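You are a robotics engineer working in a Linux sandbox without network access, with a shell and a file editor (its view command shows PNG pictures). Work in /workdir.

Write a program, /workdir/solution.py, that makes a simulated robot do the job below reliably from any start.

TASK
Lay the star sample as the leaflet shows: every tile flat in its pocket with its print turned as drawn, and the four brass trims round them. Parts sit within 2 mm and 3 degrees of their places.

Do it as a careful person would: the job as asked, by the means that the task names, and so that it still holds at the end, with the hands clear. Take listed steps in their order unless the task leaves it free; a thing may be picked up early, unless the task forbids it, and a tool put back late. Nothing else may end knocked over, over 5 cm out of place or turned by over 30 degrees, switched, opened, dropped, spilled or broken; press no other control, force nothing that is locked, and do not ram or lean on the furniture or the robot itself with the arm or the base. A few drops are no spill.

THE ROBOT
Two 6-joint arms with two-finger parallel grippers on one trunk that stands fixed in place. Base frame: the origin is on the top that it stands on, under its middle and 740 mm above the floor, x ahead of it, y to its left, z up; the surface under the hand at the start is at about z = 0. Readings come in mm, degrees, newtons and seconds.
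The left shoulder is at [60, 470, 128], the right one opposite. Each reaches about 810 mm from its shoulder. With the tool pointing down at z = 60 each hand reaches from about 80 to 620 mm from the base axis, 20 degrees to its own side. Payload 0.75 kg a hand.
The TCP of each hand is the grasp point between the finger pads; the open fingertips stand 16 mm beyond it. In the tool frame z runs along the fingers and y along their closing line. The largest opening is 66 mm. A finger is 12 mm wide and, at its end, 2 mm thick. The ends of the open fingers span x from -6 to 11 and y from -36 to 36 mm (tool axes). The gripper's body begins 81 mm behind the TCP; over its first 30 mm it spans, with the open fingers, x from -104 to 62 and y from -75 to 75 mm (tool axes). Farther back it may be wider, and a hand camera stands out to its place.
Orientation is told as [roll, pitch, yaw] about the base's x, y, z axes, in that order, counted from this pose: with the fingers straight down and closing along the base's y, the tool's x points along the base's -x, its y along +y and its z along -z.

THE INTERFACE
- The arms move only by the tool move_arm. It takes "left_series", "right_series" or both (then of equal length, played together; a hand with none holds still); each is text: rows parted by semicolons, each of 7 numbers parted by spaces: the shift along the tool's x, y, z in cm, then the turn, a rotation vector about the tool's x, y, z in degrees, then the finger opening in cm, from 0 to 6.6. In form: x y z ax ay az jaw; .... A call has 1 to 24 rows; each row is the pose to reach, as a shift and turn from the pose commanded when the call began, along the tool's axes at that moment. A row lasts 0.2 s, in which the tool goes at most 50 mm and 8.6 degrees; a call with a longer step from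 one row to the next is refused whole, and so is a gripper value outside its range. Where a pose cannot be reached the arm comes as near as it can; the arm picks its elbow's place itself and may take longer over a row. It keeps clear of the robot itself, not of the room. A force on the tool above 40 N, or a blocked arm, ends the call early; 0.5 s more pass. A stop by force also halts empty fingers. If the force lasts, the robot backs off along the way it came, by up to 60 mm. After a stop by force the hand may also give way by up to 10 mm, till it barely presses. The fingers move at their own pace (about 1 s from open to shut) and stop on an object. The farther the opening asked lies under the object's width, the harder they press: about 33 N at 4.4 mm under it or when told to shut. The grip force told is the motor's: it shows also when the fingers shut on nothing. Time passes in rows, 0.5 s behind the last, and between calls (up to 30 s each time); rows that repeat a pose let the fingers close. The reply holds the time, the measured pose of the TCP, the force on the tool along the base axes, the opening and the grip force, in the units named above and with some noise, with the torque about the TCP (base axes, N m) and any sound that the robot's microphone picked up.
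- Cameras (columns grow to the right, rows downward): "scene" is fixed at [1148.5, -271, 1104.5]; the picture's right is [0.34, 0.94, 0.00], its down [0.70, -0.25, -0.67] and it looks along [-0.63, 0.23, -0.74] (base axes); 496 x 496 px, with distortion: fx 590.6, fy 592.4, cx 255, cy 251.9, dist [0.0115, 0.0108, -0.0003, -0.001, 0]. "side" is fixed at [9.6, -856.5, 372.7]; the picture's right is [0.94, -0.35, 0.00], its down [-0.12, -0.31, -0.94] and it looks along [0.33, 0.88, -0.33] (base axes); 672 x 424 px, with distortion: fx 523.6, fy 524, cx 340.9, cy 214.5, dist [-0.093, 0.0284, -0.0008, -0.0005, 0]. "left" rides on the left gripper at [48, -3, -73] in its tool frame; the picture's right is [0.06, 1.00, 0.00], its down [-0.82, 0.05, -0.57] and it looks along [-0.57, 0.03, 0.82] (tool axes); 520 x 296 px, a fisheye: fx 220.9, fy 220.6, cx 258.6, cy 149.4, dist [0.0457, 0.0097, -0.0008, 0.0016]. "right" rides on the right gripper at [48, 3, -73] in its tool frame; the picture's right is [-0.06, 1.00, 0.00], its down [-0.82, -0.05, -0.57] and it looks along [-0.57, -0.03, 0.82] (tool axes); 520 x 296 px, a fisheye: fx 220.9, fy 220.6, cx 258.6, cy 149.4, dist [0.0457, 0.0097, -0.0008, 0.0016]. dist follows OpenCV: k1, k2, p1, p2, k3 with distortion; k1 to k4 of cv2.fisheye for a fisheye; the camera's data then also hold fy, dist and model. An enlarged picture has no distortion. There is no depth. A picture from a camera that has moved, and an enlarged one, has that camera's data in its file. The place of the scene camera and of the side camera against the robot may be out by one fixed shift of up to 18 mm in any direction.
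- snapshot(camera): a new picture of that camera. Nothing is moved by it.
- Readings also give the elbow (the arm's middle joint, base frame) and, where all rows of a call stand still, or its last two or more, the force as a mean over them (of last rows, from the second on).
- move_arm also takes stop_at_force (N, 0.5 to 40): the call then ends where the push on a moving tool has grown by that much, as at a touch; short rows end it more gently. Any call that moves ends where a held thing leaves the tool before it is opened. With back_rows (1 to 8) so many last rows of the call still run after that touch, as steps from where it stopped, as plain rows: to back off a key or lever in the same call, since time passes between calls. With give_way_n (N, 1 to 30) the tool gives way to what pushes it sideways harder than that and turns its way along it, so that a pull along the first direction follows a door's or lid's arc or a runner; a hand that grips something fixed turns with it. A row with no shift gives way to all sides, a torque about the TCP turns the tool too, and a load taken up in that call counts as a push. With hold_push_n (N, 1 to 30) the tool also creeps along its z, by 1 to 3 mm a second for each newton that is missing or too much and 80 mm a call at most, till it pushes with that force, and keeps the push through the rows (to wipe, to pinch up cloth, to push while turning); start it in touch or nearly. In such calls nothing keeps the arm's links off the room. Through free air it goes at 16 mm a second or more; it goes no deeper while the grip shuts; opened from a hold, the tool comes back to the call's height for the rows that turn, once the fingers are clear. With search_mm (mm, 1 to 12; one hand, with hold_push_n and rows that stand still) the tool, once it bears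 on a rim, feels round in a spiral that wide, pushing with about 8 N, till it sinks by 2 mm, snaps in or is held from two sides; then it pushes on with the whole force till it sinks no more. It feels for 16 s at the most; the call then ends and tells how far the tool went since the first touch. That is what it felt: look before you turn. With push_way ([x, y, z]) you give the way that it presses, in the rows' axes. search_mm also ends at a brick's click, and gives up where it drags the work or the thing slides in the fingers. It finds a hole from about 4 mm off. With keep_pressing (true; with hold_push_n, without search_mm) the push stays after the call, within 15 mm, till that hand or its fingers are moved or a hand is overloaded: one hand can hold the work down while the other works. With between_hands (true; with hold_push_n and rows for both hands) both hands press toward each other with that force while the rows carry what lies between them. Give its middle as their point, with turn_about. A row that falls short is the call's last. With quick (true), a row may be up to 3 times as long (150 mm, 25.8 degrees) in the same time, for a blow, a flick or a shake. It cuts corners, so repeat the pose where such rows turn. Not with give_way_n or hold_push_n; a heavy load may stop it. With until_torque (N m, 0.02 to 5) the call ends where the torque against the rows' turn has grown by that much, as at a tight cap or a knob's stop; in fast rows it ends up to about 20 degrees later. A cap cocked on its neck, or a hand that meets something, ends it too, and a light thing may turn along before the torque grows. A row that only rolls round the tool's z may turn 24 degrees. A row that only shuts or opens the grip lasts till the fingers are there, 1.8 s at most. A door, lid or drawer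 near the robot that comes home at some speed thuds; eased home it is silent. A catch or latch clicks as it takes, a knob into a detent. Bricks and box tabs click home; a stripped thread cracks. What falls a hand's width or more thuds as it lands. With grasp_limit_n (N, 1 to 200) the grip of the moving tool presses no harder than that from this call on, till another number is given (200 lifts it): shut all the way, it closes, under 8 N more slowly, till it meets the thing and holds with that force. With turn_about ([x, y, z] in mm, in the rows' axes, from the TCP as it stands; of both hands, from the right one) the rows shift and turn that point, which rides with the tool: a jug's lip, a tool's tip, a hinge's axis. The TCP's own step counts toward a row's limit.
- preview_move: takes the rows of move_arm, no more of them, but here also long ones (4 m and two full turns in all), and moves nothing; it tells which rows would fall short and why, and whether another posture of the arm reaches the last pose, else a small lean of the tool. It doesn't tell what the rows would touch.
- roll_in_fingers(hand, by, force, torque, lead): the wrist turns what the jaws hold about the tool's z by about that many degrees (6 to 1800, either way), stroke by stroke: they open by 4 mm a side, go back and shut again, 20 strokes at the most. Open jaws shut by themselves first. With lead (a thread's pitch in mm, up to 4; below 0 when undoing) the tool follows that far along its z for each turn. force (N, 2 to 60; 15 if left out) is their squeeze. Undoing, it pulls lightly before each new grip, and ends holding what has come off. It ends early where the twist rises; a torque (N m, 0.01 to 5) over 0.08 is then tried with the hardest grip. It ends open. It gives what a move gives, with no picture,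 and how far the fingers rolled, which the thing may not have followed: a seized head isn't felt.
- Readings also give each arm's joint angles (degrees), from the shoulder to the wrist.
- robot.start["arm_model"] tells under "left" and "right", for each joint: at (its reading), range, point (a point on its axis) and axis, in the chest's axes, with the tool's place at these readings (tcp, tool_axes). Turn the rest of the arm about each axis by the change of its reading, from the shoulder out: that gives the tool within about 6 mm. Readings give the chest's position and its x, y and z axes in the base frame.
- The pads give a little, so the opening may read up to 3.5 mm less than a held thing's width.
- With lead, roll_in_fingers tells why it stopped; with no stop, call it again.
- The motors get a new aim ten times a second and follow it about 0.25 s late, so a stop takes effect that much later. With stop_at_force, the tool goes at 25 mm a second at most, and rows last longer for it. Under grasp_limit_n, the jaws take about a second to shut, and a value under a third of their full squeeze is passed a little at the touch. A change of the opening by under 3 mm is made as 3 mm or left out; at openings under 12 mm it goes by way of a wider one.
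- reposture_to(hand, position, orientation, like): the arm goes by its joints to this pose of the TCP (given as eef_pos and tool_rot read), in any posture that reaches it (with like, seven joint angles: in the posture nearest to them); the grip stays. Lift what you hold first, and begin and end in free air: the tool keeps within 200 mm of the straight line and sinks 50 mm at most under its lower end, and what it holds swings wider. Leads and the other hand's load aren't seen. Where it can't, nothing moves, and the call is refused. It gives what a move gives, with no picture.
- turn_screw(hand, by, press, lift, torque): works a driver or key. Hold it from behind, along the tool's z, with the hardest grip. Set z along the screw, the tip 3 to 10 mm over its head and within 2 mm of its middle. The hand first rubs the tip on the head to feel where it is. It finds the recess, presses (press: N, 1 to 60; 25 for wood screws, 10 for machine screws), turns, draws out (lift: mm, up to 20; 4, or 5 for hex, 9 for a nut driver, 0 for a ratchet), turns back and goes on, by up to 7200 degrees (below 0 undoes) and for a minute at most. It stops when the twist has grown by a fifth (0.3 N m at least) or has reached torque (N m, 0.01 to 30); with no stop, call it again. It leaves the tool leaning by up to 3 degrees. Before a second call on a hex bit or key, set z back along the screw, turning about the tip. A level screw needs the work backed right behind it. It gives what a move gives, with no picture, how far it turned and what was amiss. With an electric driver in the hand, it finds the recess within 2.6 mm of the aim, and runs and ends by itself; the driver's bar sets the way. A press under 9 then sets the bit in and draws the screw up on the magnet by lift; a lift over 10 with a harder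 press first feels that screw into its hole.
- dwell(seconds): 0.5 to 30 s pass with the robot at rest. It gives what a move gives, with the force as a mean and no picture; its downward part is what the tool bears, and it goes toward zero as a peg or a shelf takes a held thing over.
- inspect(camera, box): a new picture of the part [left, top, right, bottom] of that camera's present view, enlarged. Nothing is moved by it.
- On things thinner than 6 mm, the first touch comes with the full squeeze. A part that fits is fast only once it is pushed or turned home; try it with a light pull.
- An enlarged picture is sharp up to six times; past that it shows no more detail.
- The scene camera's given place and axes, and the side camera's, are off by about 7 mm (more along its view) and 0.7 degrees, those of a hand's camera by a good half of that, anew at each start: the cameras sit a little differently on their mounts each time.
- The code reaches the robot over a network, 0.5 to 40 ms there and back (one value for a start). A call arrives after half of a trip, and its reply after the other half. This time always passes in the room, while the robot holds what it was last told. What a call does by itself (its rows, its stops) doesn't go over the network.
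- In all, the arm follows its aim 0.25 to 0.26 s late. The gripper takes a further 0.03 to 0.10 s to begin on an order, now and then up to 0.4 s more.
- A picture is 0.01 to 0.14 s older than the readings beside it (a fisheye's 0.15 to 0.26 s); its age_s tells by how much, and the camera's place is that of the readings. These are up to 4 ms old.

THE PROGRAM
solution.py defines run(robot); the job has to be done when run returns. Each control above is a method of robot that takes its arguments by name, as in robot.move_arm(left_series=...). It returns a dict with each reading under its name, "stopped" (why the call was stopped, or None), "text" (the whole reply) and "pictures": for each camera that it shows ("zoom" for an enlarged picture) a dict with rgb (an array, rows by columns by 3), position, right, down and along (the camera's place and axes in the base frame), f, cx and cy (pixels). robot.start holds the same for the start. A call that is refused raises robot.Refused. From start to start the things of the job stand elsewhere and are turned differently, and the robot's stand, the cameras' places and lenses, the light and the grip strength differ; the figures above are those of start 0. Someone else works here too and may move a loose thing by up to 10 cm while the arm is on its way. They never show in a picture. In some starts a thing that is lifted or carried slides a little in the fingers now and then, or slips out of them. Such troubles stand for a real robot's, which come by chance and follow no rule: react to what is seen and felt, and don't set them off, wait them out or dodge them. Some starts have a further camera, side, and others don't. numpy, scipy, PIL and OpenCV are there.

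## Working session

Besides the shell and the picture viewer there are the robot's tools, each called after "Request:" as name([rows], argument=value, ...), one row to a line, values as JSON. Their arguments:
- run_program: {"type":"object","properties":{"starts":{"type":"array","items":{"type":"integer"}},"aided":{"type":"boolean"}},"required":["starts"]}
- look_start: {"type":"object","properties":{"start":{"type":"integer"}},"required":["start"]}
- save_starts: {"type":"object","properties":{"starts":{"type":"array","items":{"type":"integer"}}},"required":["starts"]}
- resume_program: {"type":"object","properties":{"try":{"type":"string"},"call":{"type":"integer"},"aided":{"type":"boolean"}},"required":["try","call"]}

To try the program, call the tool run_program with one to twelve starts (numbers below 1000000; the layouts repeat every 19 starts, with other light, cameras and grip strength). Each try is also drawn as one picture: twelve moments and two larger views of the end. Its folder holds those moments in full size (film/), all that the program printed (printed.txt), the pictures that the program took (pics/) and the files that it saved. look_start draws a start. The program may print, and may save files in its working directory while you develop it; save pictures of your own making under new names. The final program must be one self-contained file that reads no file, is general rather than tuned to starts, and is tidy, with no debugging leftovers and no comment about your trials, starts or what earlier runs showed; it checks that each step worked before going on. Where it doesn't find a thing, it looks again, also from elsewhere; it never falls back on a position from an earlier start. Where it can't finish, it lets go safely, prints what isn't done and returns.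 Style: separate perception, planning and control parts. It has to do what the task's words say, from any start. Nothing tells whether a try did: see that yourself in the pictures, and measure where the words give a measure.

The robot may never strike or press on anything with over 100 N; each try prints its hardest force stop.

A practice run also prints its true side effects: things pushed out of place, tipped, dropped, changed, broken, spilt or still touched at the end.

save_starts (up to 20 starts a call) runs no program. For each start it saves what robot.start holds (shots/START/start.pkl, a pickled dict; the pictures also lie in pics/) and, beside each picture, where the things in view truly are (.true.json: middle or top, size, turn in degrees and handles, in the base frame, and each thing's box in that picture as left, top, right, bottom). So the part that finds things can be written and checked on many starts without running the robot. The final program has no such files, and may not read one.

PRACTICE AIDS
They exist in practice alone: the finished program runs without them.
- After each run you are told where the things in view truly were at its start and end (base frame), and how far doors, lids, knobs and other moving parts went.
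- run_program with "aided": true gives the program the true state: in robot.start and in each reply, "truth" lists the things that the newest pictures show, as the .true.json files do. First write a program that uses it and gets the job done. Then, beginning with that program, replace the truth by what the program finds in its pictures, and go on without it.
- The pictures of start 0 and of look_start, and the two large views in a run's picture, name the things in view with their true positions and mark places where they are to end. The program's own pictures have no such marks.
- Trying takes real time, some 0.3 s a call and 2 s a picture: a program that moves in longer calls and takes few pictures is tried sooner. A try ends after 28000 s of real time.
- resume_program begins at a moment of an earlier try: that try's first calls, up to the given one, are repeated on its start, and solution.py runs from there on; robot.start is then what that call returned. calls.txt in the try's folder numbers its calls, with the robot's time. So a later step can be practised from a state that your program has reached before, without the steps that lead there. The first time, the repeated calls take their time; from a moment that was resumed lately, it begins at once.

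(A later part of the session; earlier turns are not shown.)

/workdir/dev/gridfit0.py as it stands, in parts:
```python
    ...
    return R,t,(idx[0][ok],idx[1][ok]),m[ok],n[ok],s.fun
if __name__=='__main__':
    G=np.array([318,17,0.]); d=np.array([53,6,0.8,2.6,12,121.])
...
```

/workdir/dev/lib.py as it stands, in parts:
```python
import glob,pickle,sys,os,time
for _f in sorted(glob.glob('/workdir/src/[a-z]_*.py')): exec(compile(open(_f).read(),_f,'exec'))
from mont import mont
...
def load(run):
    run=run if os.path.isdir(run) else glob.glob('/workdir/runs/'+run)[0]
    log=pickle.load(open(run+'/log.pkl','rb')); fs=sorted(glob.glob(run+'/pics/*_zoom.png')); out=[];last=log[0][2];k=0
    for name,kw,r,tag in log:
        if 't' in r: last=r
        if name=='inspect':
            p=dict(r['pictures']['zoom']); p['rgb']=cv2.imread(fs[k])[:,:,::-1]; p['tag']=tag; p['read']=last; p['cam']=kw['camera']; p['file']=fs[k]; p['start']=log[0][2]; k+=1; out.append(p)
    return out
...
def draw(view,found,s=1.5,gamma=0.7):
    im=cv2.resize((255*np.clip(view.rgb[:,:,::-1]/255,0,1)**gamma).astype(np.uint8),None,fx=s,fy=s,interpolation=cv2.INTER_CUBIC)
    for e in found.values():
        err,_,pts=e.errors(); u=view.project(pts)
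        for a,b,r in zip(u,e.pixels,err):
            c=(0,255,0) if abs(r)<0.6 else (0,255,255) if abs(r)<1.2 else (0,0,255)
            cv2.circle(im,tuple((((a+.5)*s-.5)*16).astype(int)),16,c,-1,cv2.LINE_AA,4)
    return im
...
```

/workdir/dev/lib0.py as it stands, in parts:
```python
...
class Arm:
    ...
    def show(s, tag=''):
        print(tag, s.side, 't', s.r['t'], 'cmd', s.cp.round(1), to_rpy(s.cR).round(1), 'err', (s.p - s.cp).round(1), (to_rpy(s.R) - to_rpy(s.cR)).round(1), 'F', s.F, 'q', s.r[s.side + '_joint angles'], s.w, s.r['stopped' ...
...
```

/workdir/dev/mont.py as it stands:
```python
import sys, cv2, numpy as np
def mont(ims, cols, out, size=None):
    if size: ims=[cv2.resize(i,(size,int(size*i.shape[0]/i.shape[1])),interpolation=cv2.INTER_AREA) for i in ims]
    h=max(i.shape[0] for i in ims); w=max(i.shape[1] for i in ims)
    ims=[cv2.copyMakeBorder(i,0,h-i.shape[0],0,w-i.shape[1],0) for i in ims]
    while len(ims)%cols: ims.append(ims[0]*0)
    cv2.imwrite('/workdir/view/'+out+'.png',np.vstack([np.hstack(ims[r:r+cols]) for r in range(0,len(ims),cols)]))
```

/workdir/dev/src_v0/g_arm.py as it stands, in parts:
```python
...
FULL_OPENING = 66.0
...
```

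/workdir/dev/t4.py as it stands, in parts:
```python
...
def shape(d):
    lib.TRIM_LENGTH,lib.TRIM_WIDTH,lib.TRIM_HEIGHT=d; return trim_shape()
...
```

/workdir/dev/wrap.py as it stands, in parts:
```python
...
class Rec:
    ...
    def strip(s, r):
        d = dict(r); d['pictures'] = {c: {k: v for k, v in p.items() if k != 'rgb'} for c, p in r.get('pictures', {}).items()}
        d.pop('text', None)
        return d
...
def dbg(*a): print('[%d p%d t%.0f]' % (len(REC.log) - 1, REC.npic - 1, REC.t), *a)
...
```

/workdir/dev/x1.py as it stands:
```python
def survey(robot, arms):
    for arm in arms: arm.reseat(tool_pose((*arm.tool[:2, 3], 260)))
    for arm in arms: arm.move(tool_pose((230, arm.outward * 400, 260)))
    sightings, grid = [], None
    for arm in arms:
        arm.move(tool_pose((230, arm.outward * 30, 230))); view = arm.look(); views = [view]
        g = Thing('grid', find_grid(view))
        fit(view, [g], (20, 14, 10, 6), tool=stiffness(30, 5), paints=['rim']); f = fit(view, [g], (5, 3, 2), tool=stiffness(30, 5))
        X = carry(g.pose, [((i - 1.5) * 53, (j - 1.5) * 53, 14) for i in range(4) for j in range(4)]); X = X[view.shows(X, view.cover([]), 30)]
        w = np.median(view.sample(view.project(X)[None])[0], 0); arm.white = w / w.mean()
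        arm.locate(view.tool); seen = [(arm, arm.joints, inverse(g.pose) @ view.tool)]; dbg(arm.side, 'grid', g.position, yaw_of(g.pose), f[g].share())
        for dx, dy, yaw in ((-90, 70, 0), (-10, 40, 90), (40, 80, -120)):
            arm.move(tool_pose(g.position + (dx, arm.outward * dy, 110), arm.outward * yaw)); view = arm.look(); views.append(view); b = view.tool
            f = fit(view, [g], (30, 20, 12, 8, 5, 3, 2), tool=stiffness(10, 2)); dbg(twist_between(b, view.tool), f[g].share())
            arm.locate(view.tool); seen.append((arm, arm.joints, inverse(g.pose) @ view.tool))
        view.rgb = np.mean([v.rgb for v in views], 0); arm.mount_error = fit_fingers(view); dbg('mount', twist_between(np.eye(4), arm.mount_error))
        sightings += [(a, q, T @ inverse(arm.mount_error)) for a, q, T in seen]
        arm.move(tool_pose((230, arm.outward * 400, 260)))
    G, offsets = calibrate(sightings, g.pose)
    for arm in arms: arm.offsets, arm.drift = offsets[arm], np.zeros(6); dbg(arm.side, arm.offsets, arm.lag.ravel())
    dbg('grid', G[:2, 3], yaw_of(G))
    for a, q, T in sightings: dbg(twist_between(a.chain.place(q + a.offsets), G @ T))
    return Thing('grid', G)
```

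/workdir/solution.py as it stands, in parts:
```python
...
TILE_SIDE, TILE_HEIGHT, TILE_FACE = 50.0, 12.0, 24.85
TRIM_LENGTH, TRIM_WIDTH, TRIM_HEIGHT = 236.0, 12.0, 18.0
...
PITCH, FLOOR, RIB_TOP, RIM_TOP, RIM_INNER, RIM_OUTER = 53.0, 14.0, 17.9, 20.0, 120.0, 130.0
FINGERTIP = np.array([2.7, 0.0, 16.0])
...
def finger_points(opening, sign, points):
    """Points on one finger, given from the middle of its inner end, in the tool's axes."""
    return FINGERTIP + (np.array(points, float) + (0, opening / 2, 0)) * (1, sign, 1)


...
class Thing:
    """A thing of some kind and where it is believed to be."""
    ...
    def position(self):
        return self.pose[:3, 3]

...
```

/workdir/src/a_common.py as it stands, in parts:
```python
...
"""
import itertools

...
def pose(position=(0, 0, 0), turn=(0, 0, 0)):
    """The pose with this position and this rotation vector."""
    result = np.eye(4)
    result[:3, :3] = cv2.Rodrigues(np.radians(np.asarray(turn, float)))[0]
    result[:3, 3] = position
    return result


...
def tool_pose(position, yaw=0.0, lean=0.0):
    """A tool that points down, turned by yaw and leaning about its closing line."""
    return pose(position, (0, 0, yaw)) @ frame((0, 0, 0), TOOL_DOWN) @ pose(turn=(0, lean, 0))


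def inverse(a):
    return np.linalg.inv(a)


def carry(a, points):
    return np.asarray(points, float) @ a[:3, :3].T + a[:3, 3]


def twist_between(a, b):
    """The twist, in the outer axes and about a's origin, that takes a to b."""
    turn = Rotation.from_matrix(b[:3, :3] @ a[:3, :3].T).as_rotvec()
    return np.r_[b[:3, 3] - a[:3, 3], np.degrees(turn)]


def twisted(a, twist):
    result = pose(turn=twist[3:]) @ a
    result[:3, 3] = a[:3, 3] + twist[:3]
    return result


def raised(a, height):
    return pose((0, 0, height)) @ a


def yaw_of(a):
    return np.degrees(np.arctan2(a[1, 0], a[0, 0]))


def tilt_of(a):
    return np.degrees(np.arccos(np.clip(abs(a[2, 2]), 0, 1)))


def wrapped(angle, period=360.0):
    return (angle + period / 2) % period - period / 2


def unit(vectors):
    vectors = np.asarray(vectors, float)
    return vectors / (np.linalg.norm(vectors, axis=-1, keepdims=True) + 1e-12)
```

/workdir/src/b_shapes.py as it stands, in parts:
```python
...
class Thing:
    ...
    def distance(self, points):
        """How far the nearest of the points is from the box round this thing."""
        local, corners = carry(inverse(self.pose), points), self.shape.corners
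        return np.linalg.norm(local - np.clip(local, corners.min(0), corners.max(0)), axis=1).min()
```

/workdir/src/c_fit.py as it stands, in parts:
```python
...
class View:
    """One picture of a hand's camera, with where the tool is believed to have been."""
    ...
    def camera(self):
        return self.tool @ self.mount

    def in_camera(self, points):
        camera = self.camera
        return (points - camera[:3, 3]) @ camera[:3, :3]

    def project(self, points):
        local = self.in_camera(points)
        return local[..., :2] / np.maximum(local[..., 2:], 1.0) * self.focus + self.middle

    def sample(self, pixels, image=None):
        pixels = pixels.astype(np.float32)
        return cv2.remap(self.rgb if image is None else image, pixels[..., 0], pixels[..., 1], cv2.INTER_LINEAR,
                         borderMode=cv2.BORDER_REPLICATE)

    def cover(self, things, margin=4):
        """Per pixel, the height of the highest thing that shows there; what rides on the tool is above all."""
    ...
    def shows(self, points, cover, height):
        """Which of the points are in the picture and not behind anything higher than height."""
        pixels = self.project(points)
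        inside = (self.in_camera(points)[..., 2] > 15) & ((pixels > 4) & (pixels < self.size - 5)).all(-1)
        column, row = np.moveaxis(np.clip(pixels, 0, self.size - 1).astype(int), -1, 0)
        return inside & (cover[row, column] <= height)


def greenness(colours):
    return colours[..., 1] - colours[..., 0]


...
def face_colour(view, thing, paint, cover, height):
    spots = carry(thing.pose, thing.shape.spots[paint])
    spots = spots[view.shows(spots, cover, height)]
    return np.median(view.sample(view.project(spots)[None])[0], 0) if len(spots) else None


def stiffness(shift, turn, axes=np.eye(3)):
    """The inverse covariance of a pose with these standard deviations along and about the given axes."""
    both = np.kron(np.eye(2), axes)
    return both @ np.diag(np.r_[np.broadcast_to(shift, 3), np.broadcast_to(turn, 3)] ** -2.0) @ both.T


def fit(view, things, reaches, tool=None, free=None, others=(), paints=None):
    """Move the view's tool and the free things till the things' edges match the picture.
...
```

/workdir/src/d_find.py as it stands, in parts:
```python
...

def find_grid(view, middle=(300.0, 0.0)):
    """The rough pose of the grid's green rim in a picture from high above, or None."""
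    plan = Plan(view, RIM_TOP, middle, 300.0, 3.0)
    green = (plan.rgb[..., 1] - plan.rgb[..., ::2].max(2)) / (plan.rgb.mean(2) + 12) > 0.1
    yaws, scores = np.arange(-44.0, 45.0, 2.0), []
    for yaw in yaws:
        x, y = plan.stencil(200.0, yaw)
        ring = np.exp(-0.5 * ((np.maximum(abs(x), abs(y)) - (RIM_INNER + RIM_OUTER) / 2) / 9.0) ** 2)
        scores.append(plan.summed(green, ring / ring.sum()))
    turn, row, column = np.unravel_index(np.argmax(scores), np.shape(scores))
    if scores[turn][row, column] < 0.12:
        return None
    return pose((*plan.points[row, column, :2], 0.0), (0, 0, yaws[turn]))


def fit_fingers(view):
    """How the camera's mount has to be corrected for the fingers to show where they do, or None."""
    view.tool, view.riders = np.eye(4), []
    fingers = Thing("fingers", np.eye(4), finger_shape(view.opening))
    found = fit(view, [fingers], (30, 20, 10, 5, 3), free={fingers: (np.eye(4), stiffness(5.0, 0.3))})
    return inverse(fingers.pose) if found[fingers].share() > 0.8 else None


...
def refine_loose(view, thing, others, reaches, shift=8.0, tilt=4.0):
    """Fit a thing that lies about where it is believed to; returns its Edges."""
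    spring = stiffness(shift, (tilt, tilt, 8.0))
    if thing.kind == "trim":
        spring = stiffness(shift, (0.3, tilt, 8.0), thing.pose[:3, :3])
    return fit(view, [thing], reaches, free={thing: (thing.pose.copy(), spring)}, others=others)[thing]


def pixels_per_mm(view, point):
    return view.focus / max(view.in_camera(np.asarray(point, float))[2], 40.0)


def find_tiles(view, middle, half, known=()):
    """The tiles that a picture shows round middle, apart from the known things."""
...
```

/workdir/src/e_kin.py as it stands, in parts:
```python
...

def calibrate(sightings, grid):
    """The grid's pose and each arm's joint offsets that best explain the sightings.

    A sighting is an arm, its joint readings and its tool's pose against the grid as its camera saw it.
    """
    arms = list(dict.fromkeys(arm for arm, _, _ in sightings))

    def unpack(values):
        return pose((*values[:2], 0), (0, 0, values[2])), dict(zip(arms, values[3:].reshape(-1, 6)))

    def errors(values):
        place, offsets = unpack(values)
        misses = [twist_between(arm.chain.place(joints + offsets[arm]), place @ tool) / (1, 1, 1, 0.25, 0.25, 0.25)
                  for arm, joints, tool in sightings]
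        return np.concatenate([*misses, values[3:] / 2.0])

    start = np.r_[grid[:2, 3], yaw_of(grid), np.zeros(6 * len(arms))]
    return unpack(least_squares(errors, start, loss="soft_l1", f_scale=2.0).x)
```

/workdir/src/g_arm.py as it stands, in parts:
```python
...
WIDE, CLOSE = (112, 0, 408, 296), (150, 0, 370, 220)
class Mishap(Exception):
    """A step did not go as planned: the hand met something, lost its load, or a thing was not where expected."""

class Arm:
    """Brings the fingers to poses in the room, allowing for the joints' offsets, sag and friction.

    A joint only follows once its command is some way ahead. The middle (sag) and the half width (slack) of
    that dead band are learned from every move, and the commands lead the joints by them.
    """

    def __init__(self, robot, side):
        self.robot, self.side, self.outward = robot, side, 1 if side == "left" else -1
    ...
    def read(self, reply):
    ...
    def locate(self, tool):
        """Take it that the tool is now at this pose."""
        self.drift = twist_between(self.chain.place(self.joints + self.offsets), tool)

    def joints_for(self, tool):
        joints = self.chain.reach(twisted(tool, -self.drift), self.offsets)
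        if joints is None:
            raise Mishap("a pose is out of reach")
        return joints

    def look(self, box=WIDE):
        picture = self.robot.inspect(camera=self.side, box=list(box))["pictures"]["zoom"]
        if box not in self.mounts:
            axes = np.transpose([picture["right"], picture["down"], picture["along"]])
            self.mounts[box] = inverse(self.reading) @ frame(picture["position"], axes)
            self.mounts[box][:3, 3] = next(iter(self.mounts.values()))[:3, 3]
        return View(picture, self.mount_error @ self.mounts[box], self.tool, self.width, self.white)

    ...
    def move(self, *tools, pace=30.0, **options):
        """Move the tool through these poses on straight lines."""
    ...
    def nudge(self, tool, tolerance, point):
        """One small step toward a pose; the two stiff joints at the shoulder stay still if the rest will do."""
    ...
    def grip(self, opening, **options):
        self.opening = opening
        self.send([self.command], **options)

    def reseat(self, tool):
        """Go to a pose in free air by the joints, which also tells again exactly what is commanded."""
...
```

```bash
cd /workdir; cat > src/f_plan.py <<'E'
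# ======================================================================================================
# Planning: what goes where, with which hand and which grasp
# ======================================================================================================

TILE_TOP = FLOOR + TILE_HEIGHT
TRIM_RADIUS = 113.5
TRAVEL_HEIGHT = 60.0
HAND_BODY = np.array(list(itertools.product((-104, 62), (-75, 75), (-81, -111))), float)
CAMERA_PLACE = np.array([48.0, 0.0, -73.0])


class Slot:
    """The place of one part in the grid's axes, the leaflet's step that fills it, and what lies there."""

    def __init__(self, step, kind, place):
        self.step, self.kind, self.pose, self.part = step, kind, place, None

    def __str__(self):
        return f"the {self.kind} {'' if self.kind == 'trim' else 'tile '}of step {self.step} at " \
               f"({self.pose[0, 3]:.0f}, {self.pose[1, 3]:.0f}) mm from the grid's middle"

    def places(self):
        """The poses in which a part is right here: a corner tile's star looks the same four ways round."""
        return [self.pose @ pose(turn=(0, 0, yaw)) for yaw in ((0, 90, 180, 270) if self.kind == "corner" else (0,))]


def leaflet():
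    """The leaflet's steps 2 to 6; the star is one quarter, repeated four times round the middle."""
    near, far = PITCH / 2, 3 * PITCH / 2
    quarter = [("centre", near, near, 180), ("point", far, near, -90), ("point", near, far, 90),
               ("corner", far, far, 0), ("trim", 0, TRIM_RADIUS, 0)]
    slots = []
    for turn, (kind, x, y, yaw) in itertools.product((0, 90, 180, 270), quarter):
        place = pose(turn=(0, 0, turn)) @ pose((x, y, FLOOR), (0, 0, yaw))
        point_step = 3 if abs(place[0, 3]) > abs(place[1, 3]) else 4
        slots.append(Slot({"centre": 2, "point": point_step, "corner": 5, "trim": 6}[kind], kind, place))
    return sorted(slots, key=lambda slot: slot.step)


def fingertip_height(tool, opening=0.0):
    """The height of the lowest corner of the fingers' ends."""
    return carry(tool, [FINGERTIP + (x, y * opening / 2, 0) for x in (-5, 5) for y in (-1, 1)])[:, 2].min()


def at_height(tool, height):
    return raised(tool, height - fingertip_height(tool))


def crown(part):
    """A level pose in the middle of a part's top, turned as the part is."""
    corners = part.shape.corners
    middle = carry(part.pose, (corners.min(0) + corners.max(0)) / 2)
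    height = np.ptp(corners, axis=0)[np.abs(part.pose[2, :3]).argmax()]
    return pose(middle + (0, 0, height / 2), (0, 0, yaw_of(part.pose)))


def breadth(part):
    """How wide a part is between the fingers."""
    return TILE_SIDE if part.kind != "trim" else TRIM_WIDTH if tilt_of(part.pose) < 45 else TRIM_HEIGHT


class Grasp:
    """A way to take a part: the hand's turn and lean against it, and how far the open fingers stand off."""

    def __init__(self, part, yaw, lean, gap=7.0):
        self.part, self.yaw, self.lean, self.gap = part, yaw, lean, gap
        self.depth = 8.0 if part.kind == "trim" else 5.5

    @property
    def opening(self):
        return breadth(self.part) + 2 * self.gap

    @property
    def tool(self):
        tool = tool_pose((0, 0, 0), self.yaw, self.lean) @ pose(-FINGERTIP)
        return crown(self.part) @ at_height(tool, -self.depth)

    def room(self, obstacles):
        """The least distance from the obstacles at which the fingers come down and close."""
        spots = [(x * (5 + 0.3 * up), y * (2 + 0.45 * up), -up) for x in (-1, 0, 1) for y in (0, 1) for up in (0, 7, 16)]
        points = carry(self.tool, np.vstack([finger_points(self.opening, sign, spots) for sign in (1, -1)]))
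        return min([thing.distance(points) for thing in obstacles if thing is not self.part], default=np.inf)

    def make_room(self, obstacles):
        """Open the fingers less where neighbours are close; returns what that costs."""
        for self.gap in (7.0, 5.0, 3.5, 2.5):
            room = self.room(obstacles)
            if room > self.gap / 2:
                break
        return np.inf if room < 0.5 else 20 / min(room, self.gap / 2) ** 2


def strain(arm, tool):
    """What it costs to work at a pose: a stretched elbow, a wound-up wrist, a flat view, a hand near the leaflet."""
    joints = arm.chain.reach(at_height(tool, TRAVEL_HEIGHT + 5), arm.offsets)
    if joints is None or joints[2] < 30 or abs(joints[5]) > 167:
        return np.inf
    sight, body = unit(tool[:3, :3] @ (FINGERTIP - CAMERA_PLACE)), carry(tool, HAND_BODY)
    excess = [(65 - joints[2]) / 8, (abs(joints[5]) - 120) / 40, (np.degrees(np.arccos(-sight[2])) - 28) / 8,
              ((body[:, 0] - body[:, 2] / 2).max() - 470) / 15]
    return (np.maximum(excess, 0) ** 2).sum()


def stretch(arm, *places):
    """A quick measure of how hard it is for an arm to reach these places."""
    return sum((np.linalg.norm(place[:2, 3] - arm.chain.points[0, :2]) / 560) ** 12 for place in places)


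def pairings(arms, parts, slots, grid):
    """The parts and slots of one kind as (stretch, part, slot), matched so that all stay within easy reach."""
    costs = np.array([[min(stretch(arm, part.pose, grid @ slot.pose) for arm in arms) for slot in slots]
                      for part in parts]).reshape(len(parts), len(slots))
    late = np.array([slot.step > slots[0].step for slot in slots])
    return [(costs[i, j], parts[i], slots[j]) for i, j in zip(*linear_sum_assignment(costs + 1e3 * late))]


def best_grasp(arms, part, places, obstacles):
    """The easiest (arm, grasp, index of a place) to bring a part to one of these poses, or None."""
    choices = []
    yaws = (0, 180) if part.kind == "trim" else (0, 90, 180, 270)
    for yaw, lean in itertools.product(yaws, (0, 10, -10, 18, -18, 26, -26, 33, -33)):
        grasp = Grasp(part, yaw, lean)
        cost, hold = grasp.make_room(obstacles) + (lean / 12) ** 2, inverse(crown(part)) @ grasp.tool
        for arm in arms:
            if stretch(arm, part.pose) < 25 and cost < min([choice[0] for choice in choices], default=np.inf):
                taking = cost + strain(arm, grasp.tool)
                choices += [(taking + strain(arm, crown(Thing(part.kind, place)) @ hold), arm, grasp, k)
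                            for k, place in enumerate(places) if taking < np.inf]
    cost, *choice = min(choices, key=lambda choice: choice[0], default=[np.inf])
    return choice if cost < np.inf else None


E
cat > src/h_bench.py <<'E'
# ======================================================================================================
# Control: looking round and keeping track of what lies where
# ======================================================================================================

class Bench:
    """The two arms and all that is known of the grid, the loose parts and the laid ones."""

    def __init__(self, robot):
        self.arms = [Arm(robot, "left"), Arm(robot, "right")]
        self.grid, self.loose, self.slots = Thing("grid", pose((300, 0, 0))), [], leaflet()
        self.busy = None

    @property
    def laid(self):
        return [slot.part for slot in self.slots if slot.part]

    def parking(self, arm):
        return tool_pose((230, arm.outward * 400, 230))

    def use(self, arm):
        """Let this arm (or none) have the bench: the other one goes up and to its own side."""
        if self.busy not in (arm, None):
            self.rise(self.busy, 130)
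            self.busy.move(self.parking(self.busy), pace=45)
        self.busy = arm

    def rise(self, arm, height):
        """Bring the fingertips straight up to at least this height, drawing in as far as the reach demands."""
        if fingertip_height(arm.tool) < height - 8:
            tool, shoulder = at_height(arm.tool, height), arm.chain.points[0]
            for _ in range(20):
                joints = arm.chain.reach(twisted(tool, -arm.drift), arm.offsets)
                if joints is not None and joints[2] > 25:
                    break
                tool[:2, 3] += 5 * unit(shoulder[:2] - tool[:2, 3])
            arm.move(tool, pace=20)

    def travel(self, arm, goal):
        """Go to a pose above the work; large turns are made well back from the leaflet."""
        self.use(arm)
        self.rise(arm, TRAVEL_HEIGHT)
        start, arm.drift = arm.tool, np.zeros(6)
        way = []
        if abs(arm.joints_for(goal) - arm.joints)[5] > 50 or arm.held and arm.held.kind == "trim":
            way = [pose((min(0, 370 - tool[0, 3]), 0, 0)) @ tool for tool in (start, goal) if tool[0, 3] > 380]
        arm.move(*way, goal, pace=30 if arm.held else 45)

    def view_from(self, arm, tool):
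        self.use(arm)
        self.rise(arm, TRAVEL_HEIGHT)
        arm.opening = FULL_OPENING
        self.travel(arm, tool)
        return arm.look()

    def calibrate(self):
        """Find the grid, and learn from several views of it each camera's mount and each arm's joint offsets."""
        for arm in self.arms:
            arm.reseat(tool_pose((*arm.tool[:2, 3], 260)))
        for arm in self.arms:
            arm.move(self.parking(arm), pace=45)
        for _ in range(4):
            try:
                left, right = map(self.study_grid, self.arms)
                self.check_unmoved(*left[-1], left_grid=self.first_grid)
            except Mishap as mishap:
                dbg('survey', mishap)
                self.recover()
                continue
            self.grid.pose, offsets = joint_offsets(left + right, self.grid.pose)
            for arm in self.arms:
                arm.offsets, arm.drift = offsets[arm], np.zeros(6)
            dbg('grid', self.grid.position, yaw_of(self.grid.pose), [a.offsets for a in self.arms], 'worst', np.abs([twist_between(a.chain.place(q + a.offsets), self.grid.pose @ T) for a, q, T in left + right]).max(0))
            return
        raise Mishap("the grid could not be made out")

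    def check_unmoved(self, arm, joints, seen, left_grid):
        """Look at the grid once more from where an arm saw it before."""
        view = self.view_from(arm, arm.chain.place(joints + arm.offsets))
        view.tool = self.grid.pose @ seen @ inverse(arm.chain.place(joints)) @ arm.chain.place(arm.joints)
        self.sight_grid(arm, view, loose=1.5)

    def study_grid(self, arm):
        """Sightings of the grid from four sides; the fingers, seen in all, tell how the camera is mounted."""
        views = [self.find_grid(arm)]
        floor = carry(self.grid.pose, [slot.pose[:3, 3] for slot in self.slots])
        colour = np.median(views[0].colours(floor, views[0].cover([]), 0.0), 0) * arm.white
        arm.white, sightings = colour / colour.mean(), [(arm, arm.joints, inverse(self.grid.pose) @ views[0].tool)]
        self.first_grid = None
        for x, y, yaw in ((40, 80, -120), (-10, 40, 90), (-90, 70, 0)):
            arm.move(tool_pose(self.grid.position + (x, arm.outward * y, 110), arm.outward * yaw), pace=45)
            views.append(arm.look())
            self.sight_grid(arm, views[-1], loose=3.0)
            sightings.append((arm, arm.joints, inverse(self.grid.pose) @ views[-1].tool))
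        correction = fit_fingers(views)
        if correction is None:
            raise Mishap("the fingers could not be made out")
        arm.mount_error = correction @ arm.mount_error
        return [(arm, joints, tool @ inverse(correction)) for _, joints, tool in sightings]

    def find_grid(self, arm):
        """Find the grid afresh from high above; what is laid in it goes with it. Returns the view."""
        for x, y, yaw in ((230, 30, 0), (160, 90, 0), (280, 110, -40), (200, -20, 30)):
            view = self.view_from(arm, tool_pose((x, arm.outward * y, 230), arm.outward * yaw))
            place = locate_grid(view, [inverse(self.grid.pose) @ part.pose for part in self.laid], self.laid)
            if place is not None:
                for part in self.laid:
                    part.pose = place @ inverse(self.grid.pose) @ part.pose
                self.grid.pose = place
                arm.locate(view.tool)
                return view
        raise Mishap("the grid is not in sight")

    def sight_grid(self, arm, view, loose=1.0, others=()):
        """Tell from a view where the tool is against the grid; loose scales how far off it may be."""
        believed, landmarks = view.tool, [self.grid, *self.laid]
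        scale = loose * pixels_per_mm(view, carry(believed, FINGERTIP) * (1, 1, 0) + (0, 0, FLOOR))
        found = fit(view, landmarks, narrowing(max(5 * scale, 5)), stiffness(3 * loose, 0.7 * loose), others=others)
        share = sum(edges.count() for edges in found.values()) / max(sum(edges.expected for edges in found.values()), 60)
        jump = twist_between(believed @ pose(FINGERTIP), view.tool @ pose(FINGERTIP))
        view.note = 'grid %.2f %s' % (share, jump[[0, 1, 2, 5]])
        if share < 0.5 or np.linalg.norm(jump[:3]) > 9 * loose or np.linalg.norm(jump[3:]) > 2 * loose:
            dbg(view.note)
            raise GridLost("the grid is not where it was")
        arm.locate(view.tool)

    def scan(self, view, middle, half):
        """Note the loose tiles that a view shows round middle."""
        for tile in find_tiles(view, middle, half, self.laid):
            self.loose = [part for part in self.loose
                          if part.kind == "trim" or np.linalg.norm(part.position - tile.position) > 35] + [tile]

    def missing(self, kind):
        wanted = sum(slot.kind == kind and not slot.part for slot in self.slots)
        return wanted - sum(part.kind == kind for part in self.loose)

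    def search(self, kinds):
        """Look over the bench, the likeliest places first, till enough parts of these kinds are known."""
        for x, y in ((220, 245), (220, 380), (140, 160), (320, 300), (140, 330), (300, 130), (260, 520), (200, 10)):
            for arm in sorted(self.arms, key=lambda arm: arm is not self.busy):
                if all(self.missing(kind) <= 0 for kind in kinds):
                    return
                spot = np.array([x, self.grid.position[1] + arm.outward * y, 250])
                self.scan(self.view_from(arm, tool_pose(spot)), spot + (110, 0, 0), 240)

    def recover(self):
        """After a mishap: get the busy hand up into free air and make sure of what it is commanded."""
        arm = self.busy
        try:
            self.rise(arm, TRAVEL_HEIGHT + 10)
        except Mishap as mishap:
            dbg('rise', mishap)
        arm.reseat(at_height(arm.tool, max(fingertip_height(arm.tool), TRAVEL_HEIGHT + 30)))


E
cat > src/i_job.py <<'E'
# ======================================================================================================
# Control: taking parts and laying them
# ======================================================================================================

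RELEASE_HEIGHT = TILE_TOP + 1.3


class Layer:
    """Takes one part after another to its slot, steering by the hand's camera."""

    def __init__(self, bench):
        self.bench = bench

    def servo(self, arm, sight, aim, tolerance, tries=14):
        """Look and nudge in turn till the fingertips are at aim(); the tolerance widens as the tries go by."""
        tolerance = np.array(tolerance, float)
        for count in range(tries):
            sight()
            miss = arm.miss(aim(), FINGERTIP)
            dbg('      miss', miss, self.note)
            if (np.abs(miss) <= tolerance * (1 + count / tries)).all():
                return
            arm.nudge(aim(), tolerance, FINGERTIP)
        raise Mishap("the hand does not settle")

    def sight_part(self, arm, part, box, reach):
        """Correct a loose part's pose from a new picture; reach is how many mm it may be off."""
        view, before = arm.look(box), part.pose
        others = [thing for thing in self.bench.loose + self.bench.laid if thing is not part]
        edges = refine_loose(view, part, others, narrowing(reach * pixels_per_mm(view, part.position)), reach, tilt=1.0)
        self.note = 'part %.2f %s z %.1f tilt %.1f' % (edges.share(), twist_between(before, part.pose)[[0, 1, 2, 5]], part.position[2], tilt_of(part.pose))
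        if edges.share() < 0.55 or np.linalg.norm(part.position - before[:3, 3]) > 2.5 * reach:
            dbg(self.note)
            self.bench.loose.remove(part)
            raise Mishap(f"a {part.kind} part is not where it was")
        return view

    def take(self, arm, grasp):
        bench, part = self.bench, grasp.part
        bench.use(arm)
        bench.rise(arm, TRAVEL_HEIGHT)
        arm.opening = FULL_OPENING
        bench.travel(arm, at_height(grasp.tool, TRAVEL_HEIGHT + 5))
        view = self.sight_part(arm, part, WIDE, 7.0)
        dbg('   above', self.note)
        if grasp.make_room(bench.loose + bench.laid) == np.inf:
            raise Mishap("there is no room for the fingers")
        arm.opening, slack = grasp.opening, min(grasp.gap / 3, 2.0)
        arm.move(raised(grasp.tool, grasp.depth + 6), pace=15)
        for height, tolerance in ((grasp.depth + 4, (3, 3, 4, 3, 3, 3)), (0, (1.5, 1.5, 0.6, 1.6, 1.6, 1.5))):
            tolerance = np.array(tolerance, float)
            tolerance[:2] = np.minimum(tolerance[:2], grasp.gap / 2.5)
            if not height:
                arm.nudge(grasp.tool, tolerance, FINGERTIP)
            self.servo(arm, lambda: self.sight_part(arm, part, CLOSE, 3.0), lambda: raised(grasp.tool, height), tolerance)
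        arm.grip(max(breadth(part) - 10, 0))
        bench.loose.remove(part)
        arm.held, arm.hold = part, inverse(arm.tool) @ part.pose
        arm.hold[1, 3] -= carry(inverse(arm.tool), crown(part)[:3, 3])[1]
        dbg('   gripped', arm.width)
        self.check_grip(arm)
        arm.move(raised(arm.tool, 4), at_height(arm.tool, TRAVEL_HEIGHT), pace=12)
        self.sight_held(arm, arm.look(CLOSE))
        dbg('   lifted', self.note)

    def check_grip(self, arm):
        if abs(arm.width - breadth(arm.held) + 1) > 2.5:
            raise Mishap("the part is not in the fingers")

    def sight_held(self, arm, view):
        """Measure how the part sits in the fingers, and from then on let it hide what is behind it in this view."""
        self.check_grip(arm)
        part, before = arm.held, view.tool @ arm.hold
        spring = stiffness((3, 0.7, 3), (0.5, 4, 1), view.tool[:3, :3])
        for reach in (8, 30):
            part.pose = before
            edges = fit(view, [part], narrowing(reach), free={part: (before, spring)})[part]
            if edges.share() > 0.6:
                break
        else:
            dbg('held', edges.share())
            raise Mishap("the part cannot be made out in the fingers")
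        change = twist_between(arm.hold, inverse(view.tool) @ part.pose)
        arm.hold = inverse(view.tool) @ part.pose
        self.note = 'held %.2f %s depth %.1f' % (edges.share(), change[[0, 1, 2, 4]], crown(part)[2, 3] - fingertip_height(view.tool))
        view.riders.append(carry(arm.hold, part.shape.corners))

    def sight_both(self, arm, loose):
        view = arm.look(CLOSE)
        self.sight_held(arm, view)
        self.bench.sight_grid(arm, view, loose)
        self.note += ' ' + view.note

    def put(self, arm, place):
        """Let the held part go just over a place in the grid, with the fingertips clear of the laid tiles."""
        bench, part = self.bench, arm.held

        def aim(height=0.0):
            tool = raised(bench.grid.pose @ place @ inverse(arm.hold), 0.5)
            return raised(tool, max(0.0, RELEASE_HEIGHT - fingertip_height(tool)) + height)
        bench.travel(arm, at_height(aim(), TRAVEL_HEIGHT))
        self.sight_both(arm, 1.5)
        dbg('   over', self.note)
        arm.move(aim(11), pace=12)
        self.servo(arm, lambda: self.sight_both(arm, 0.6), lambda: aim(10), (1.5, 1.5, 3, 1, 1, 1.2))
        tolerance = np.array((0.55, 0.55, 0.7, 1.5, 1.5, 0.6))
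        arm.nudge(aim(1), tolerance, FINGERTIP)
        self.servo(arm, lambda: self.sight_both(arm, 0.5), aim, tolerance)
        arm.grip(breadth(part) + 10)
        arm.held, part.pose = None, bench.grid.pose @ place
        bench.rise(arm, TRAVEL_HEIGHT)

    def seated(self, arm, part, place):
        """Whether a part that was let go lies flat in its place."""
        view = arm.look(CLOSE)
        self.bench.sight_grid(arm, view, others=[part])
        edges = refine_loose(view, part, self.bench.laid, narrowing(12), 3.0)
        off = twist_between(self.bench.grid.pose @ place, part.pose)
        dbg('   seated %.2f' % edges.share(), off, view.note)
        return edges.share() > 0.55 and (np.abs(off) < (1.5, 1.5, 1.6, 2, 2, 2)).all()

    def lay_one(self, step):
        bench = self.bench
        kind = next(slot.kind for slot in bench.slots if slot.step == step)
        bench.search([kind])
        pairs = pairings(bench.arms, [part for part in bench.loose if part.kind == kind],
                         [slot for slot in bench.slots if slot.kind == kind and not slot.part], bench.grid.pose)
        pairs.sort(key=lambda pair: stretch(bench.busy or bench.arms[0], pair[1].pose))
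        for _, part, slot in (pair for pair in pairs if pair[2].step == step):
            places = [bench.grid.pose @ place for place in slot.places()]
            choice = best_grasp(bench.arms, part, places, bench.loose + bench.laid)
            if choice:
                arm, grasp, k = choice
                dbg(arm.side, slot, 'from', part.position, 'yaw', grasp.yaw, 'lean', grasp.lean, 'gap', grasp.gap, 'slot yaw %.0f' % wrapped(yaw_of(places[k]) + grasp.yaw))
                self.take(arm, grasp)
                self.put(arm, slot.places()[k])
                if not self.seated(arm, part, slot.places()[k]):
                    dbg('NOT SEATED')
                else:
                    part.pose = pose((*part.position[:2], FLOOR), (0, 0, yaw_of(part.pose)))
                slot.part = part
                return
        raise Mishap(f"no {kind} part can be taken")


def run(robot):
    bench = Bench(robot)
    layer = Layer(bench)
    bench.calibrate()
    bench.search(["centre", "point", "corner"])
    for step in (2, 3, 4, 5):
        for attempt in range(7):
            if any(slot.step == step and not slot.part for slot in bench.slots):
                try:
                    layer.lay_one(step)
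                except Mishap as mishap:
                    dbg('MISHAP', mishap)
                    if bench.busy.held: return
                    bench.recover()
    bench.use(None)
E
python3 - <<'E'
def sub(f,a,b,n=1):
    s=open(f).read(); assert a in s,(f,a); open(f,'w').write(s.replace(a,b) if n==0 else s.replace(a,b,n))
sub('/workdir/src/e_kin.py','def calibrate(sightings','def joint_offsets(sightings')
sub('/workdir/src/g_arm.py','class Arm:','class GridLost(Mishap):\n    """The grid does not show where it was."""\n\n\nclass Arm:')
f='/workdir/src/c_fit.py'
sub(f,'''

def greenness''','''
    def colours(self, points, cover, height):
        """The colours of those points that show."""
        points = points[self.shows(points, cover, height)]
        return self.sample(self.project(points)[None])[0] if len(points) else np.zeros((0, 3))


def greenness''')
sub(f,'''    spots = carry(thing.pose, thing.shape.spots[paint])
    spots = spots[view.shows(spots, cover, height)]
    return np.median(view.sample(view.project(spots)[None])[0], 0) if len(spots) else None
''','''    colours = view.colours(carry(thing.pose, thing.shape.spots[paint]), cover, height)
    return np.median(colours, 0) if len(colours) else None


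def narrowing(reach):
    """Search widths in pixels, from reach down to the finest."""
    return np.geomspace(max(reach, 3.0), 2.0, int(np.log(max(reach, 3.0) / 2) / 0.45) + 2)
''')
f='/workdir/src/d_find.py'
sub(f,'def find_grid(view, middle=(300.0, 0.0)):','def grid_guess(view, middle=(300.0, 0.0)):')
sub(f,'''def fit_fingers(view):
    """How the camera's mount has to be corrected for the fingers to show where they do, or None."""
    view.tool, view.riders = np.eye(4), []
''','''def locate_grid(view, places, parts):
    """The pose of the grid, with these parts at these places in it, or None; the view's tool is fitted to it."""
    guess = grid_guess(view)
    if guess is None:
        return None
    believed, grid = view.tool, Thing("grid", guess)
    others = [Thing(part.kind, guess @ place) for part, place in zip(parts, places)]
    fit(view, [grid], (20, 14, 10, 6), tool=stiffness(30, 5), others=others, paints=["rim"])
    if fit(view, [grid], (5, 3, 2), tool=stiffness(30, 5), others=others)[grid].share() < 0.5:
        return None
    place = believed @ inverse(view.tool) @ guess
    place = pose((*place[:2, 3], 0), (0, 0, yaw_of(place)))
    view.tool = place @ inverse(guess) @ view.tool
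    return place


def fit_fingers(views):
    """How the camera's mount has to be corrected for the fingers to show where they do, or None."""
    view = copy.copy(views[-1])
    view.tool, view.riders, view.rgb = np.eye(4), [], np.mean([each.rgb for each in views], 0)
''')
sub('/workdir/src/a_common.py','import itertools','import copy\nimport itertools')
sub('/workdir/dev/lib.py',"for _f in sorted","def dbg(*a): print(*a)\nfor _f in sorted")
E
cd dev; cat > b.sh <<'E'
#!/bin/sh
cd /workdir/dev; cat ../src/[a-z]_*.py "$@" wrap.py > ../solution.py; python3 -m py_compile ../solution.py
E
chmod +x b.sh; ./b.sh
cat > t5.py <<'E'
from lib import *
class R: pass
for K in range(19):
    r=R(); r.start=pickle.load(open(f'/workdir/shots/{K}/start.pkl','rb')); tr=json.load(open(f'/workdir/shots/{K}/pics/000_scene.true.json'))['things']
    b=Bench(r); b.grid.pose=pose((*tr[0]['centre'][:2],0),(0,0,wrapped(tr[0]['yaw'],90)))
    b.loose=[Thing(t['name'].split()[0],pose((*t['centre'][:2],12),(0,0,t['yaw']+180*('centre' in t['name'])))) for t in tr[1:]]
    gy=b.grid.position[1]
    b.loose+=[Thing('point',pose((449,[t for t in b.loose][-1].position[1],12)))]+[Thing('trim',pose((342,gy+s*y,12),(0,0,90-90*s))) for s in (1,-1) for y in (350,395)]
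    out=[];t=time.time()
    for step in (2,3,4,5,6):
        for _ in range(4):
            kind=[s.kind for s in b.slots if s.step==step][0]
            pairs=[p for p in pairings(b.arms,[p for p in b.loose if p.kind==kind],[s for s in b.slots if s.kind==kind and not s.part],b.grid.pose) if p[2].step==step]
            if not pairs: out.append('none'); continue
            _,part,slot=pairs[0]; pl=[b.grid.pose@p for p in slot.places()]; c=best_grasp(b.arms,part,pl,b.loose)
            b.loose.remove(part); slot.part=part
            if not c: out.append('FAIL'); continue
            a,g,k=c; T=crown(Thing(kind,pl[k]))@inverse(crown(part))@g.tool
            out.append('%s%d/%.0f%s'%(a.side[0],g.lean,strain(a,T),'' if g.gap==7 else 'g%.0f'%g.gap))
    print(K,' '.join(out),'%.0fs'%(time.time()-t))
E
python3 t5.py
```

```text
0 l0/0 l0/0 l0/0 r10/0 l0/0 l10/0 r18/0 r0/0 l0/0 l0/0 r0/0 r0/0 l0/0 r0/0 r0/0 r18/1 l0/0 l18/1 r0/0 r0/0 1s
1 l0/0 l0/0 l0/1 r10/0 l10/0 l0/0 r18/0 r0/0 l0/0 l0/0 r0/0 r0/0 l0/0 r0/0 r10/0 r18/1 l0/0 l18/0 r0/0 r0/0 1s
2 l0/0 l0/0 l0/1 r0/0 l0/0 l10/0 r10/0 r0/0 l0/0 l0/0 r0/0 r0/0 l0/0 r0/0 r0/0 r18/1 l0/0 l18/1 r0/0 r0/0 1s
3 l0/0 l0/0 l10/1 r0/0 l0/0 l10/0 r0/0 r18/0 l0/0 l0/0 r0/0 r0/0 l0/0 r0/0 r10/0 r18/1 l18/0 l0/0 r0/0 r0/1 1s
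4 l18/1 l10/0 l10/1 r0/0 l0/0 l18/2 r0/0 r10/0 l0/0 l0/0 r0/0 r0/0 l10/0 r0/0 r0/0 r10/1 l0/0 l0/2 r0/0 r26/2 1s
5 l0/0 l0/0 l10/1 r0/0 l0/0 l10/0 r0/0 r18/0 l0/0 l0/0 r0/0 r0/0 l0/0 r10/0 r0/0 r18/1 l0/0 l18/0 r0/0 r0/0 1s
6 l0/0 l0/0 l0/0 r10/0 l10/0 l0/0 r0/0 r10/1 l0/0 l0/0 r0/0 r0/0 l0/0 r0/0 r10/0 r26/1 l0/0 l-10/1 r0/0 r0/2 2s
7 l0/0 l0/0 l0/0 r0/0 l10/0 l0/0 r0/0 r10/0 l0/0 l0/0 r0/0 r0/0 l0/0 r0/0 r0/0 r18/1 l0/0 l0/1 r18/1 r0/0 1s
8 l0/0 l0/0 l10/0 r0/0 l10/0 l0/0 r10/0 r0/0 l0/0 l0/0 r0/0 r0/0 l0/0 r0/0 r10/2 r0/0 l18/1 l0/0 r0/0 r0/0 1s
9 l0/0 l0/0 l0/0 r10/0 l10/0 l0/0 r0/0 r10/2 l0/0 l0/0 r0/0 r10/0 l0/0 r26/1 r0/0 r18/0 l0/0 l-10/1 r0/1 r0/0 2s
10 l0/0 l0/0 l10/0 r0/0 l0/0 l10/0 r0/0 r10/0 l0/0 l0/0 r0/0 r0/0 l0/0 r18/1 r0/0 r0/0 l0/0 l0/0 r0/0 r26/0 1s
11 l10/0 l0/0 l10/1 r10/0 l18/0 l0/0 r18/0 r0/0 l0/0 l0/0 r0/0 r0/0 l10/0 r0/0 r10/0 r18/1 l26/8 l0/0 r0/0 r0/1 2s
12 l10/0 l0/0 l10/0 r10/0 l18/0 l0/0 r0/0 r10/1 l0/0 l0/0 r0/0 r0/0 l10/0 r0/0 r18/2 r0/0 l0/0 l0/1 r26/1 r0/0 2s
13 l0/0 l0/0 l0/0 r0/0 l0/0 l0/0 r0/0 r10/1 l0/0 l0/0 r0/0 r0/0 l0/0 r-18/13 r0/0 r0/0 l0/0 l0/0 r0/0 r-10/1 2s
14 l10/0 l0/0 l10/0 r0/0 l0/0 l10/0 r10/0 r0/0 l0/0 l0/0 r0/0 r0/0 l10/0 r18/1 r0/0 r0/0 l0/0 l0/1 r0/0 r18/2 1s
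15 l0/0 l0/0 l0/0 r10/1 l0/0 l0/0 r10/0 r18/2 l0/0 l0/0 r0/0 r0/0 l0/0 r26/3 r0/0 r10/0 l0/0 l-10/2 r0/0 r10/1 2s
16 l10/1 l10/0 l-10/6 r0/0 l0/0 l18/2 r10/0 r0/0 l0/0 l0/0 r0/0 r0/0 l10/0 r0/0 r10/1 r0/0 l0/1 l0/0 r0/0 r18/2 2s
17 l0/0 l10/0 l-10/2 r0/0 l10/1 l0/0 r0/0 r0/0 l0/0 l0/0 r0/0 r0/0 l0/0 r0/0 r0/0 r0/0 l0/0 l0/0 r0/1 r0/0 1s
18 l0/0 l0/0 l10/0 r0/1 l0/0 l10/0 r0/0 r18/1 l0/0 l0/0 r0/0 r0/0 l10/0 r18/2 r0/0 r10/0 l18/1 l0/0 r0/0 r0/1 2s
```

```bash
cd /workdir; cat > dev/ed.py <<'E'
def sub(f,a,b,n=1):
    import glob
    f=glob.glob('/workdir/src/'+f+'*')[0] if '/' not in f else f
    s=open(f).read(); assert a in s,(f,a); open(f,'w').write(s.replace(a,b) if n==0 else s.replace(a,b,n))
def cut(f,a,b,new):
    """replace from the start of a up to (not including) b"""
    import glob
    f=glob.glob('/workdir/src/'+f+'*')[0] if '/' not in f else f
    s=open(f).read(); i=s.index(a); j=s.index(b,i+1) if b else len(s); open(f,'w').write(s[:i]+new+s[j:])
E
cd dev; python3 - <<'E'
from ed import *
cut('h_','        for _ in range(4):\n            try:','    def study_grid','''        for _ in range(4):
            try:
                sightings = [sighting for arm in self.arms for sighting in self.study_grid(arm)]
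                self.grid.pose, offsets = joint_offsets(sightings, self.grid.pose)
                for arm in self.arms:
                    arm.offsets, arm.drift = offsets[arm], np.zeros(6)
                dbg('grid', self.grid.position, yaw_of(self.grid.pose), [a.offsets for a in self.arms], 'worst', np.abs([twist_between(a.chain.place(q + a.offsets), self.grid.pose @ T) for a, q, T in sightings]).max(0))
                first = self.arms[0]
                return self.sight_grid(first, self.view_from(first, tool_pose(self.grid.position + (-80, 80, 110))))
            except Mishap as mishap:
                dbg('survey', mishap)
                self.recover()
        raise Mishap("the grid could not be made out")

''')
sub('h_',"        self.first_grid = None\n","")
sub('h_',"((40, 80, -120), (-10, 40, 90), (-90, 70, 0))","((-90, 70, 0), (-10, 40, 90), (40, 80, -120))")
E
./b.sh
```

```text
(no output)
```

Request:
run_program(starts=[2])

```text
start 2: the program ran to its end; ended at 217 s after 94 calls; force stops 0; side effects: none; picture: runs/017_start2/film.png
truly, at the start (base frame, mm): tile setting grid middle [307.0, 6.0, 10.0], turned -91.0 degrees; point tile middle [236.0, 225.0, 18.0], turned -180.0 degrees; point tile middle [308.0, 225.0, 18.0], turned 1.0 degrees; point tile middle [380.0, 225.0, 18.0], turned 177.0 degrees; corner tile middle [452.0, 225.0, 18.0], turned 2.0 degrees; point tile middle [236.0, 303.0, 18.0], turned -90.0 degrees; centre tile middle [308.0, 303.0, 18.0], turned 93.0 degrees; centre tile middle [380.0, 303.0, 18.0], turned -176.0 degrees; centre tile middle [452.0, 303.0, 18.0], turned 88.0 degrees; point tile middle [232.0, -192.0, 18.0], turned 0.0 degrees; point tile middle [304.0, -192.0,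 18.0], turned 89.0 degrees; corner tile middle [376.0, -192.0, 18.0], turned 178.0 degrees; corner tile middle [448.0, -192.0, 18.0], turned 92.0 degrees; centre tile middle [232.0, -270.0, 18.0], turned 177.0 degrees; point tile middle [304.0, -270.0, 18.0], turned 180.0 degrees; corner tile middle [376.0, -270.0, 18.0], turned 87.0 degrees
truly, at the end (base frame, mm): tile setting grid middle [307.0, 6.0, 10.0], turned -91.0 degrees; point tile middle [236.0, 225.0, 18.0], turned -180.0 degrees; point tile middle [308.0, 225.0, 18.0], turned 1.0 degrees; point tile middle [380.0, 225.0, 18.0], turned 177.0 degrees; corner tile middle [452.0, 225.0, 18.0], turned 2.0 degrees; point tile middle [236.0, 303.0, 18.0], turned -90.0 degrees; centre tile middle [308.0, 303.0, 18.0], turned 93.0 degrees; centre tile middle [380.0, 303.0, 18.0], turned -176.0 degrees; centre tile middle [452.0, 303.0, 18.0], turned 88.0 degrees; point tile middle [232.0, -192.0, 18.0], turned 0.0 degrees; point tile middle [304.0, -192.0, 18.0], turned 89.0 degrees; corner tile middle [376.0, -192.0, 18.0], turned 178.0 degrees; corner tile middle [448.0, -192.0, 18.0], turned 92.0 degrees; centre tile middle [232.0, -270.0, 18.0], turned 177.0 degrees; point tile middle [304.0, -270.0, 18.0], turned 180.0 degrees; corner tile middle [376.0, -270.0, 18.0], turned 87.0 degrees
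[24 p7 t54] grid 0.37 [ 4.34 -2.22 -1.32 -1.26]
[24 p7 t54] survey the grid is not where it was
[47 p15 t108] grid 0.37 [ 4.43 -2.2  -0.8  -1.29]
[47 p15 t108] survey the grid is not where it was
[70 p23 t162] grid 0.38 [ 4.58 -1.63 -0.6  -1.45]
[70 p23 t162] survey the grid is not where it was
[93 p31 t216] grid 0.38 [ 3.63 -2.8  -0.71 -1.48]
[93 p31 t216] survey the grid is not where it was
Traceback (most recent call last):
  File "solution.py", line 1298, in run
    try: _run(REC)
         ~~~~^^^^^
  File "solution.py", line 1252, in run
    bench.calibrate()
    ~~~~~~~~~~~~~~~^^
  File "solution.py", line 1030, in calibrate
    raise Mishap("the grid could not be made out")
<run_path>.Mishap: the grid could not be made out

cpu 3 s, sim 217 s, calls 95, pictures 32
```

```bash
cd /workdir/dev; cat > show.py <<'E'
from lib import *
def views(run):
    run=run if os.path.isdir(run) else glob.glob('/workdir/runs/'+run)[0]
    log=pickle.load(open(run+'/log.pkl','rb')); fs=sorted(glob.glob(run+'/pics/*_zoom.png'),key=lambda f:int(os.path.basename(f).split('_')[0])); F=pickle.load(open(run+'/fits.pkl','rb'))
    ps=[r['pictures']['zoom'] for n,k,r,t in log if n=='inspect']
    def get(n,which=-1,before=False):
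        p=dict(ps[n]); p['rgb']=cv2.imread(fs[n])[:,:,::-1]; f=[x for x in F if x['n']==n and x['things'][0][0]!='fingers']
        if not f: return View(p,np.eye(4),np.eye(4),66),[]
        return View(p,f[which]['mount'],f[which]['before' if before else 'tool'],f[which]['opening'],f[which]['white']),f
    return get,len(ps)
def picture(get,n,s=1.0,raw=False):
    v,f=get(n); im=draw(v,{},s)
    for x in ([] if raw else f[-2:] if len(f)<6 else f):
        v.tool=x['tool']
        for kind,P,c,e in x['things']:
            t=Thing(kind,P); sh=t.shape; Q=carry(P,sh.point); sight=(v.camera[:3,3]-Q)@P[:3,:3]; use=((sh.first*sight).sum(1)>0)!=((sh.second*sight).sum(1)>0); use&=v.in_camera(Q)[:,2]>10
            col=dict(centre=(0,0,255),point=(0,255,0),corner=(255,0,255),trim=(255,255,0),grid=(0,255,255)).get(kind)
            for a in v.project(Q[use]):
                if np.abs(a).max()<2000: cv2.circle(im,tuple((((a+.5)*s-.5)*16).astype(int)),10,col,-1,cv2.LINE_AA,4)
    cv2.putText(im,str(n),(5,20),0,0.7,(0,0,255),2); return im
if __name__=='__main__':
    get,N=views(sys.argv[1]); ns=sys.argv[2:]
    mont([picture(get,int(n.strip('r')),raw='r' in n) for n in ns],min(len(ns),3 if len(ns)!=4 else 2),'a')
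E
python3 show.py '017*' 4 6 7; python3 -c "
import pickle
for f in pickle.load(open('../runs/017_start2/fits.pkl','rb'))[:12]: print(f['n'],[(t[0],t[2],t[3]) for t in f['things']])"
```

```text
0 [('grid', 264, 312)]
0 [('grid', 781, 887)]
1 [('grid', 558, 631)]
2 [('grid', 388, 450)]
3 [('grid', 694, 753)]
3 [('fingers', 99, 99)]
4 [('grid', 230, 311)]
4 [('grid', 699, 878)]
5 [('grid', 588, 629)]
6 [('grid', 445, 456)]
7 [('grid', 276, 755)]
8 [('grid', 256, 318)]
```

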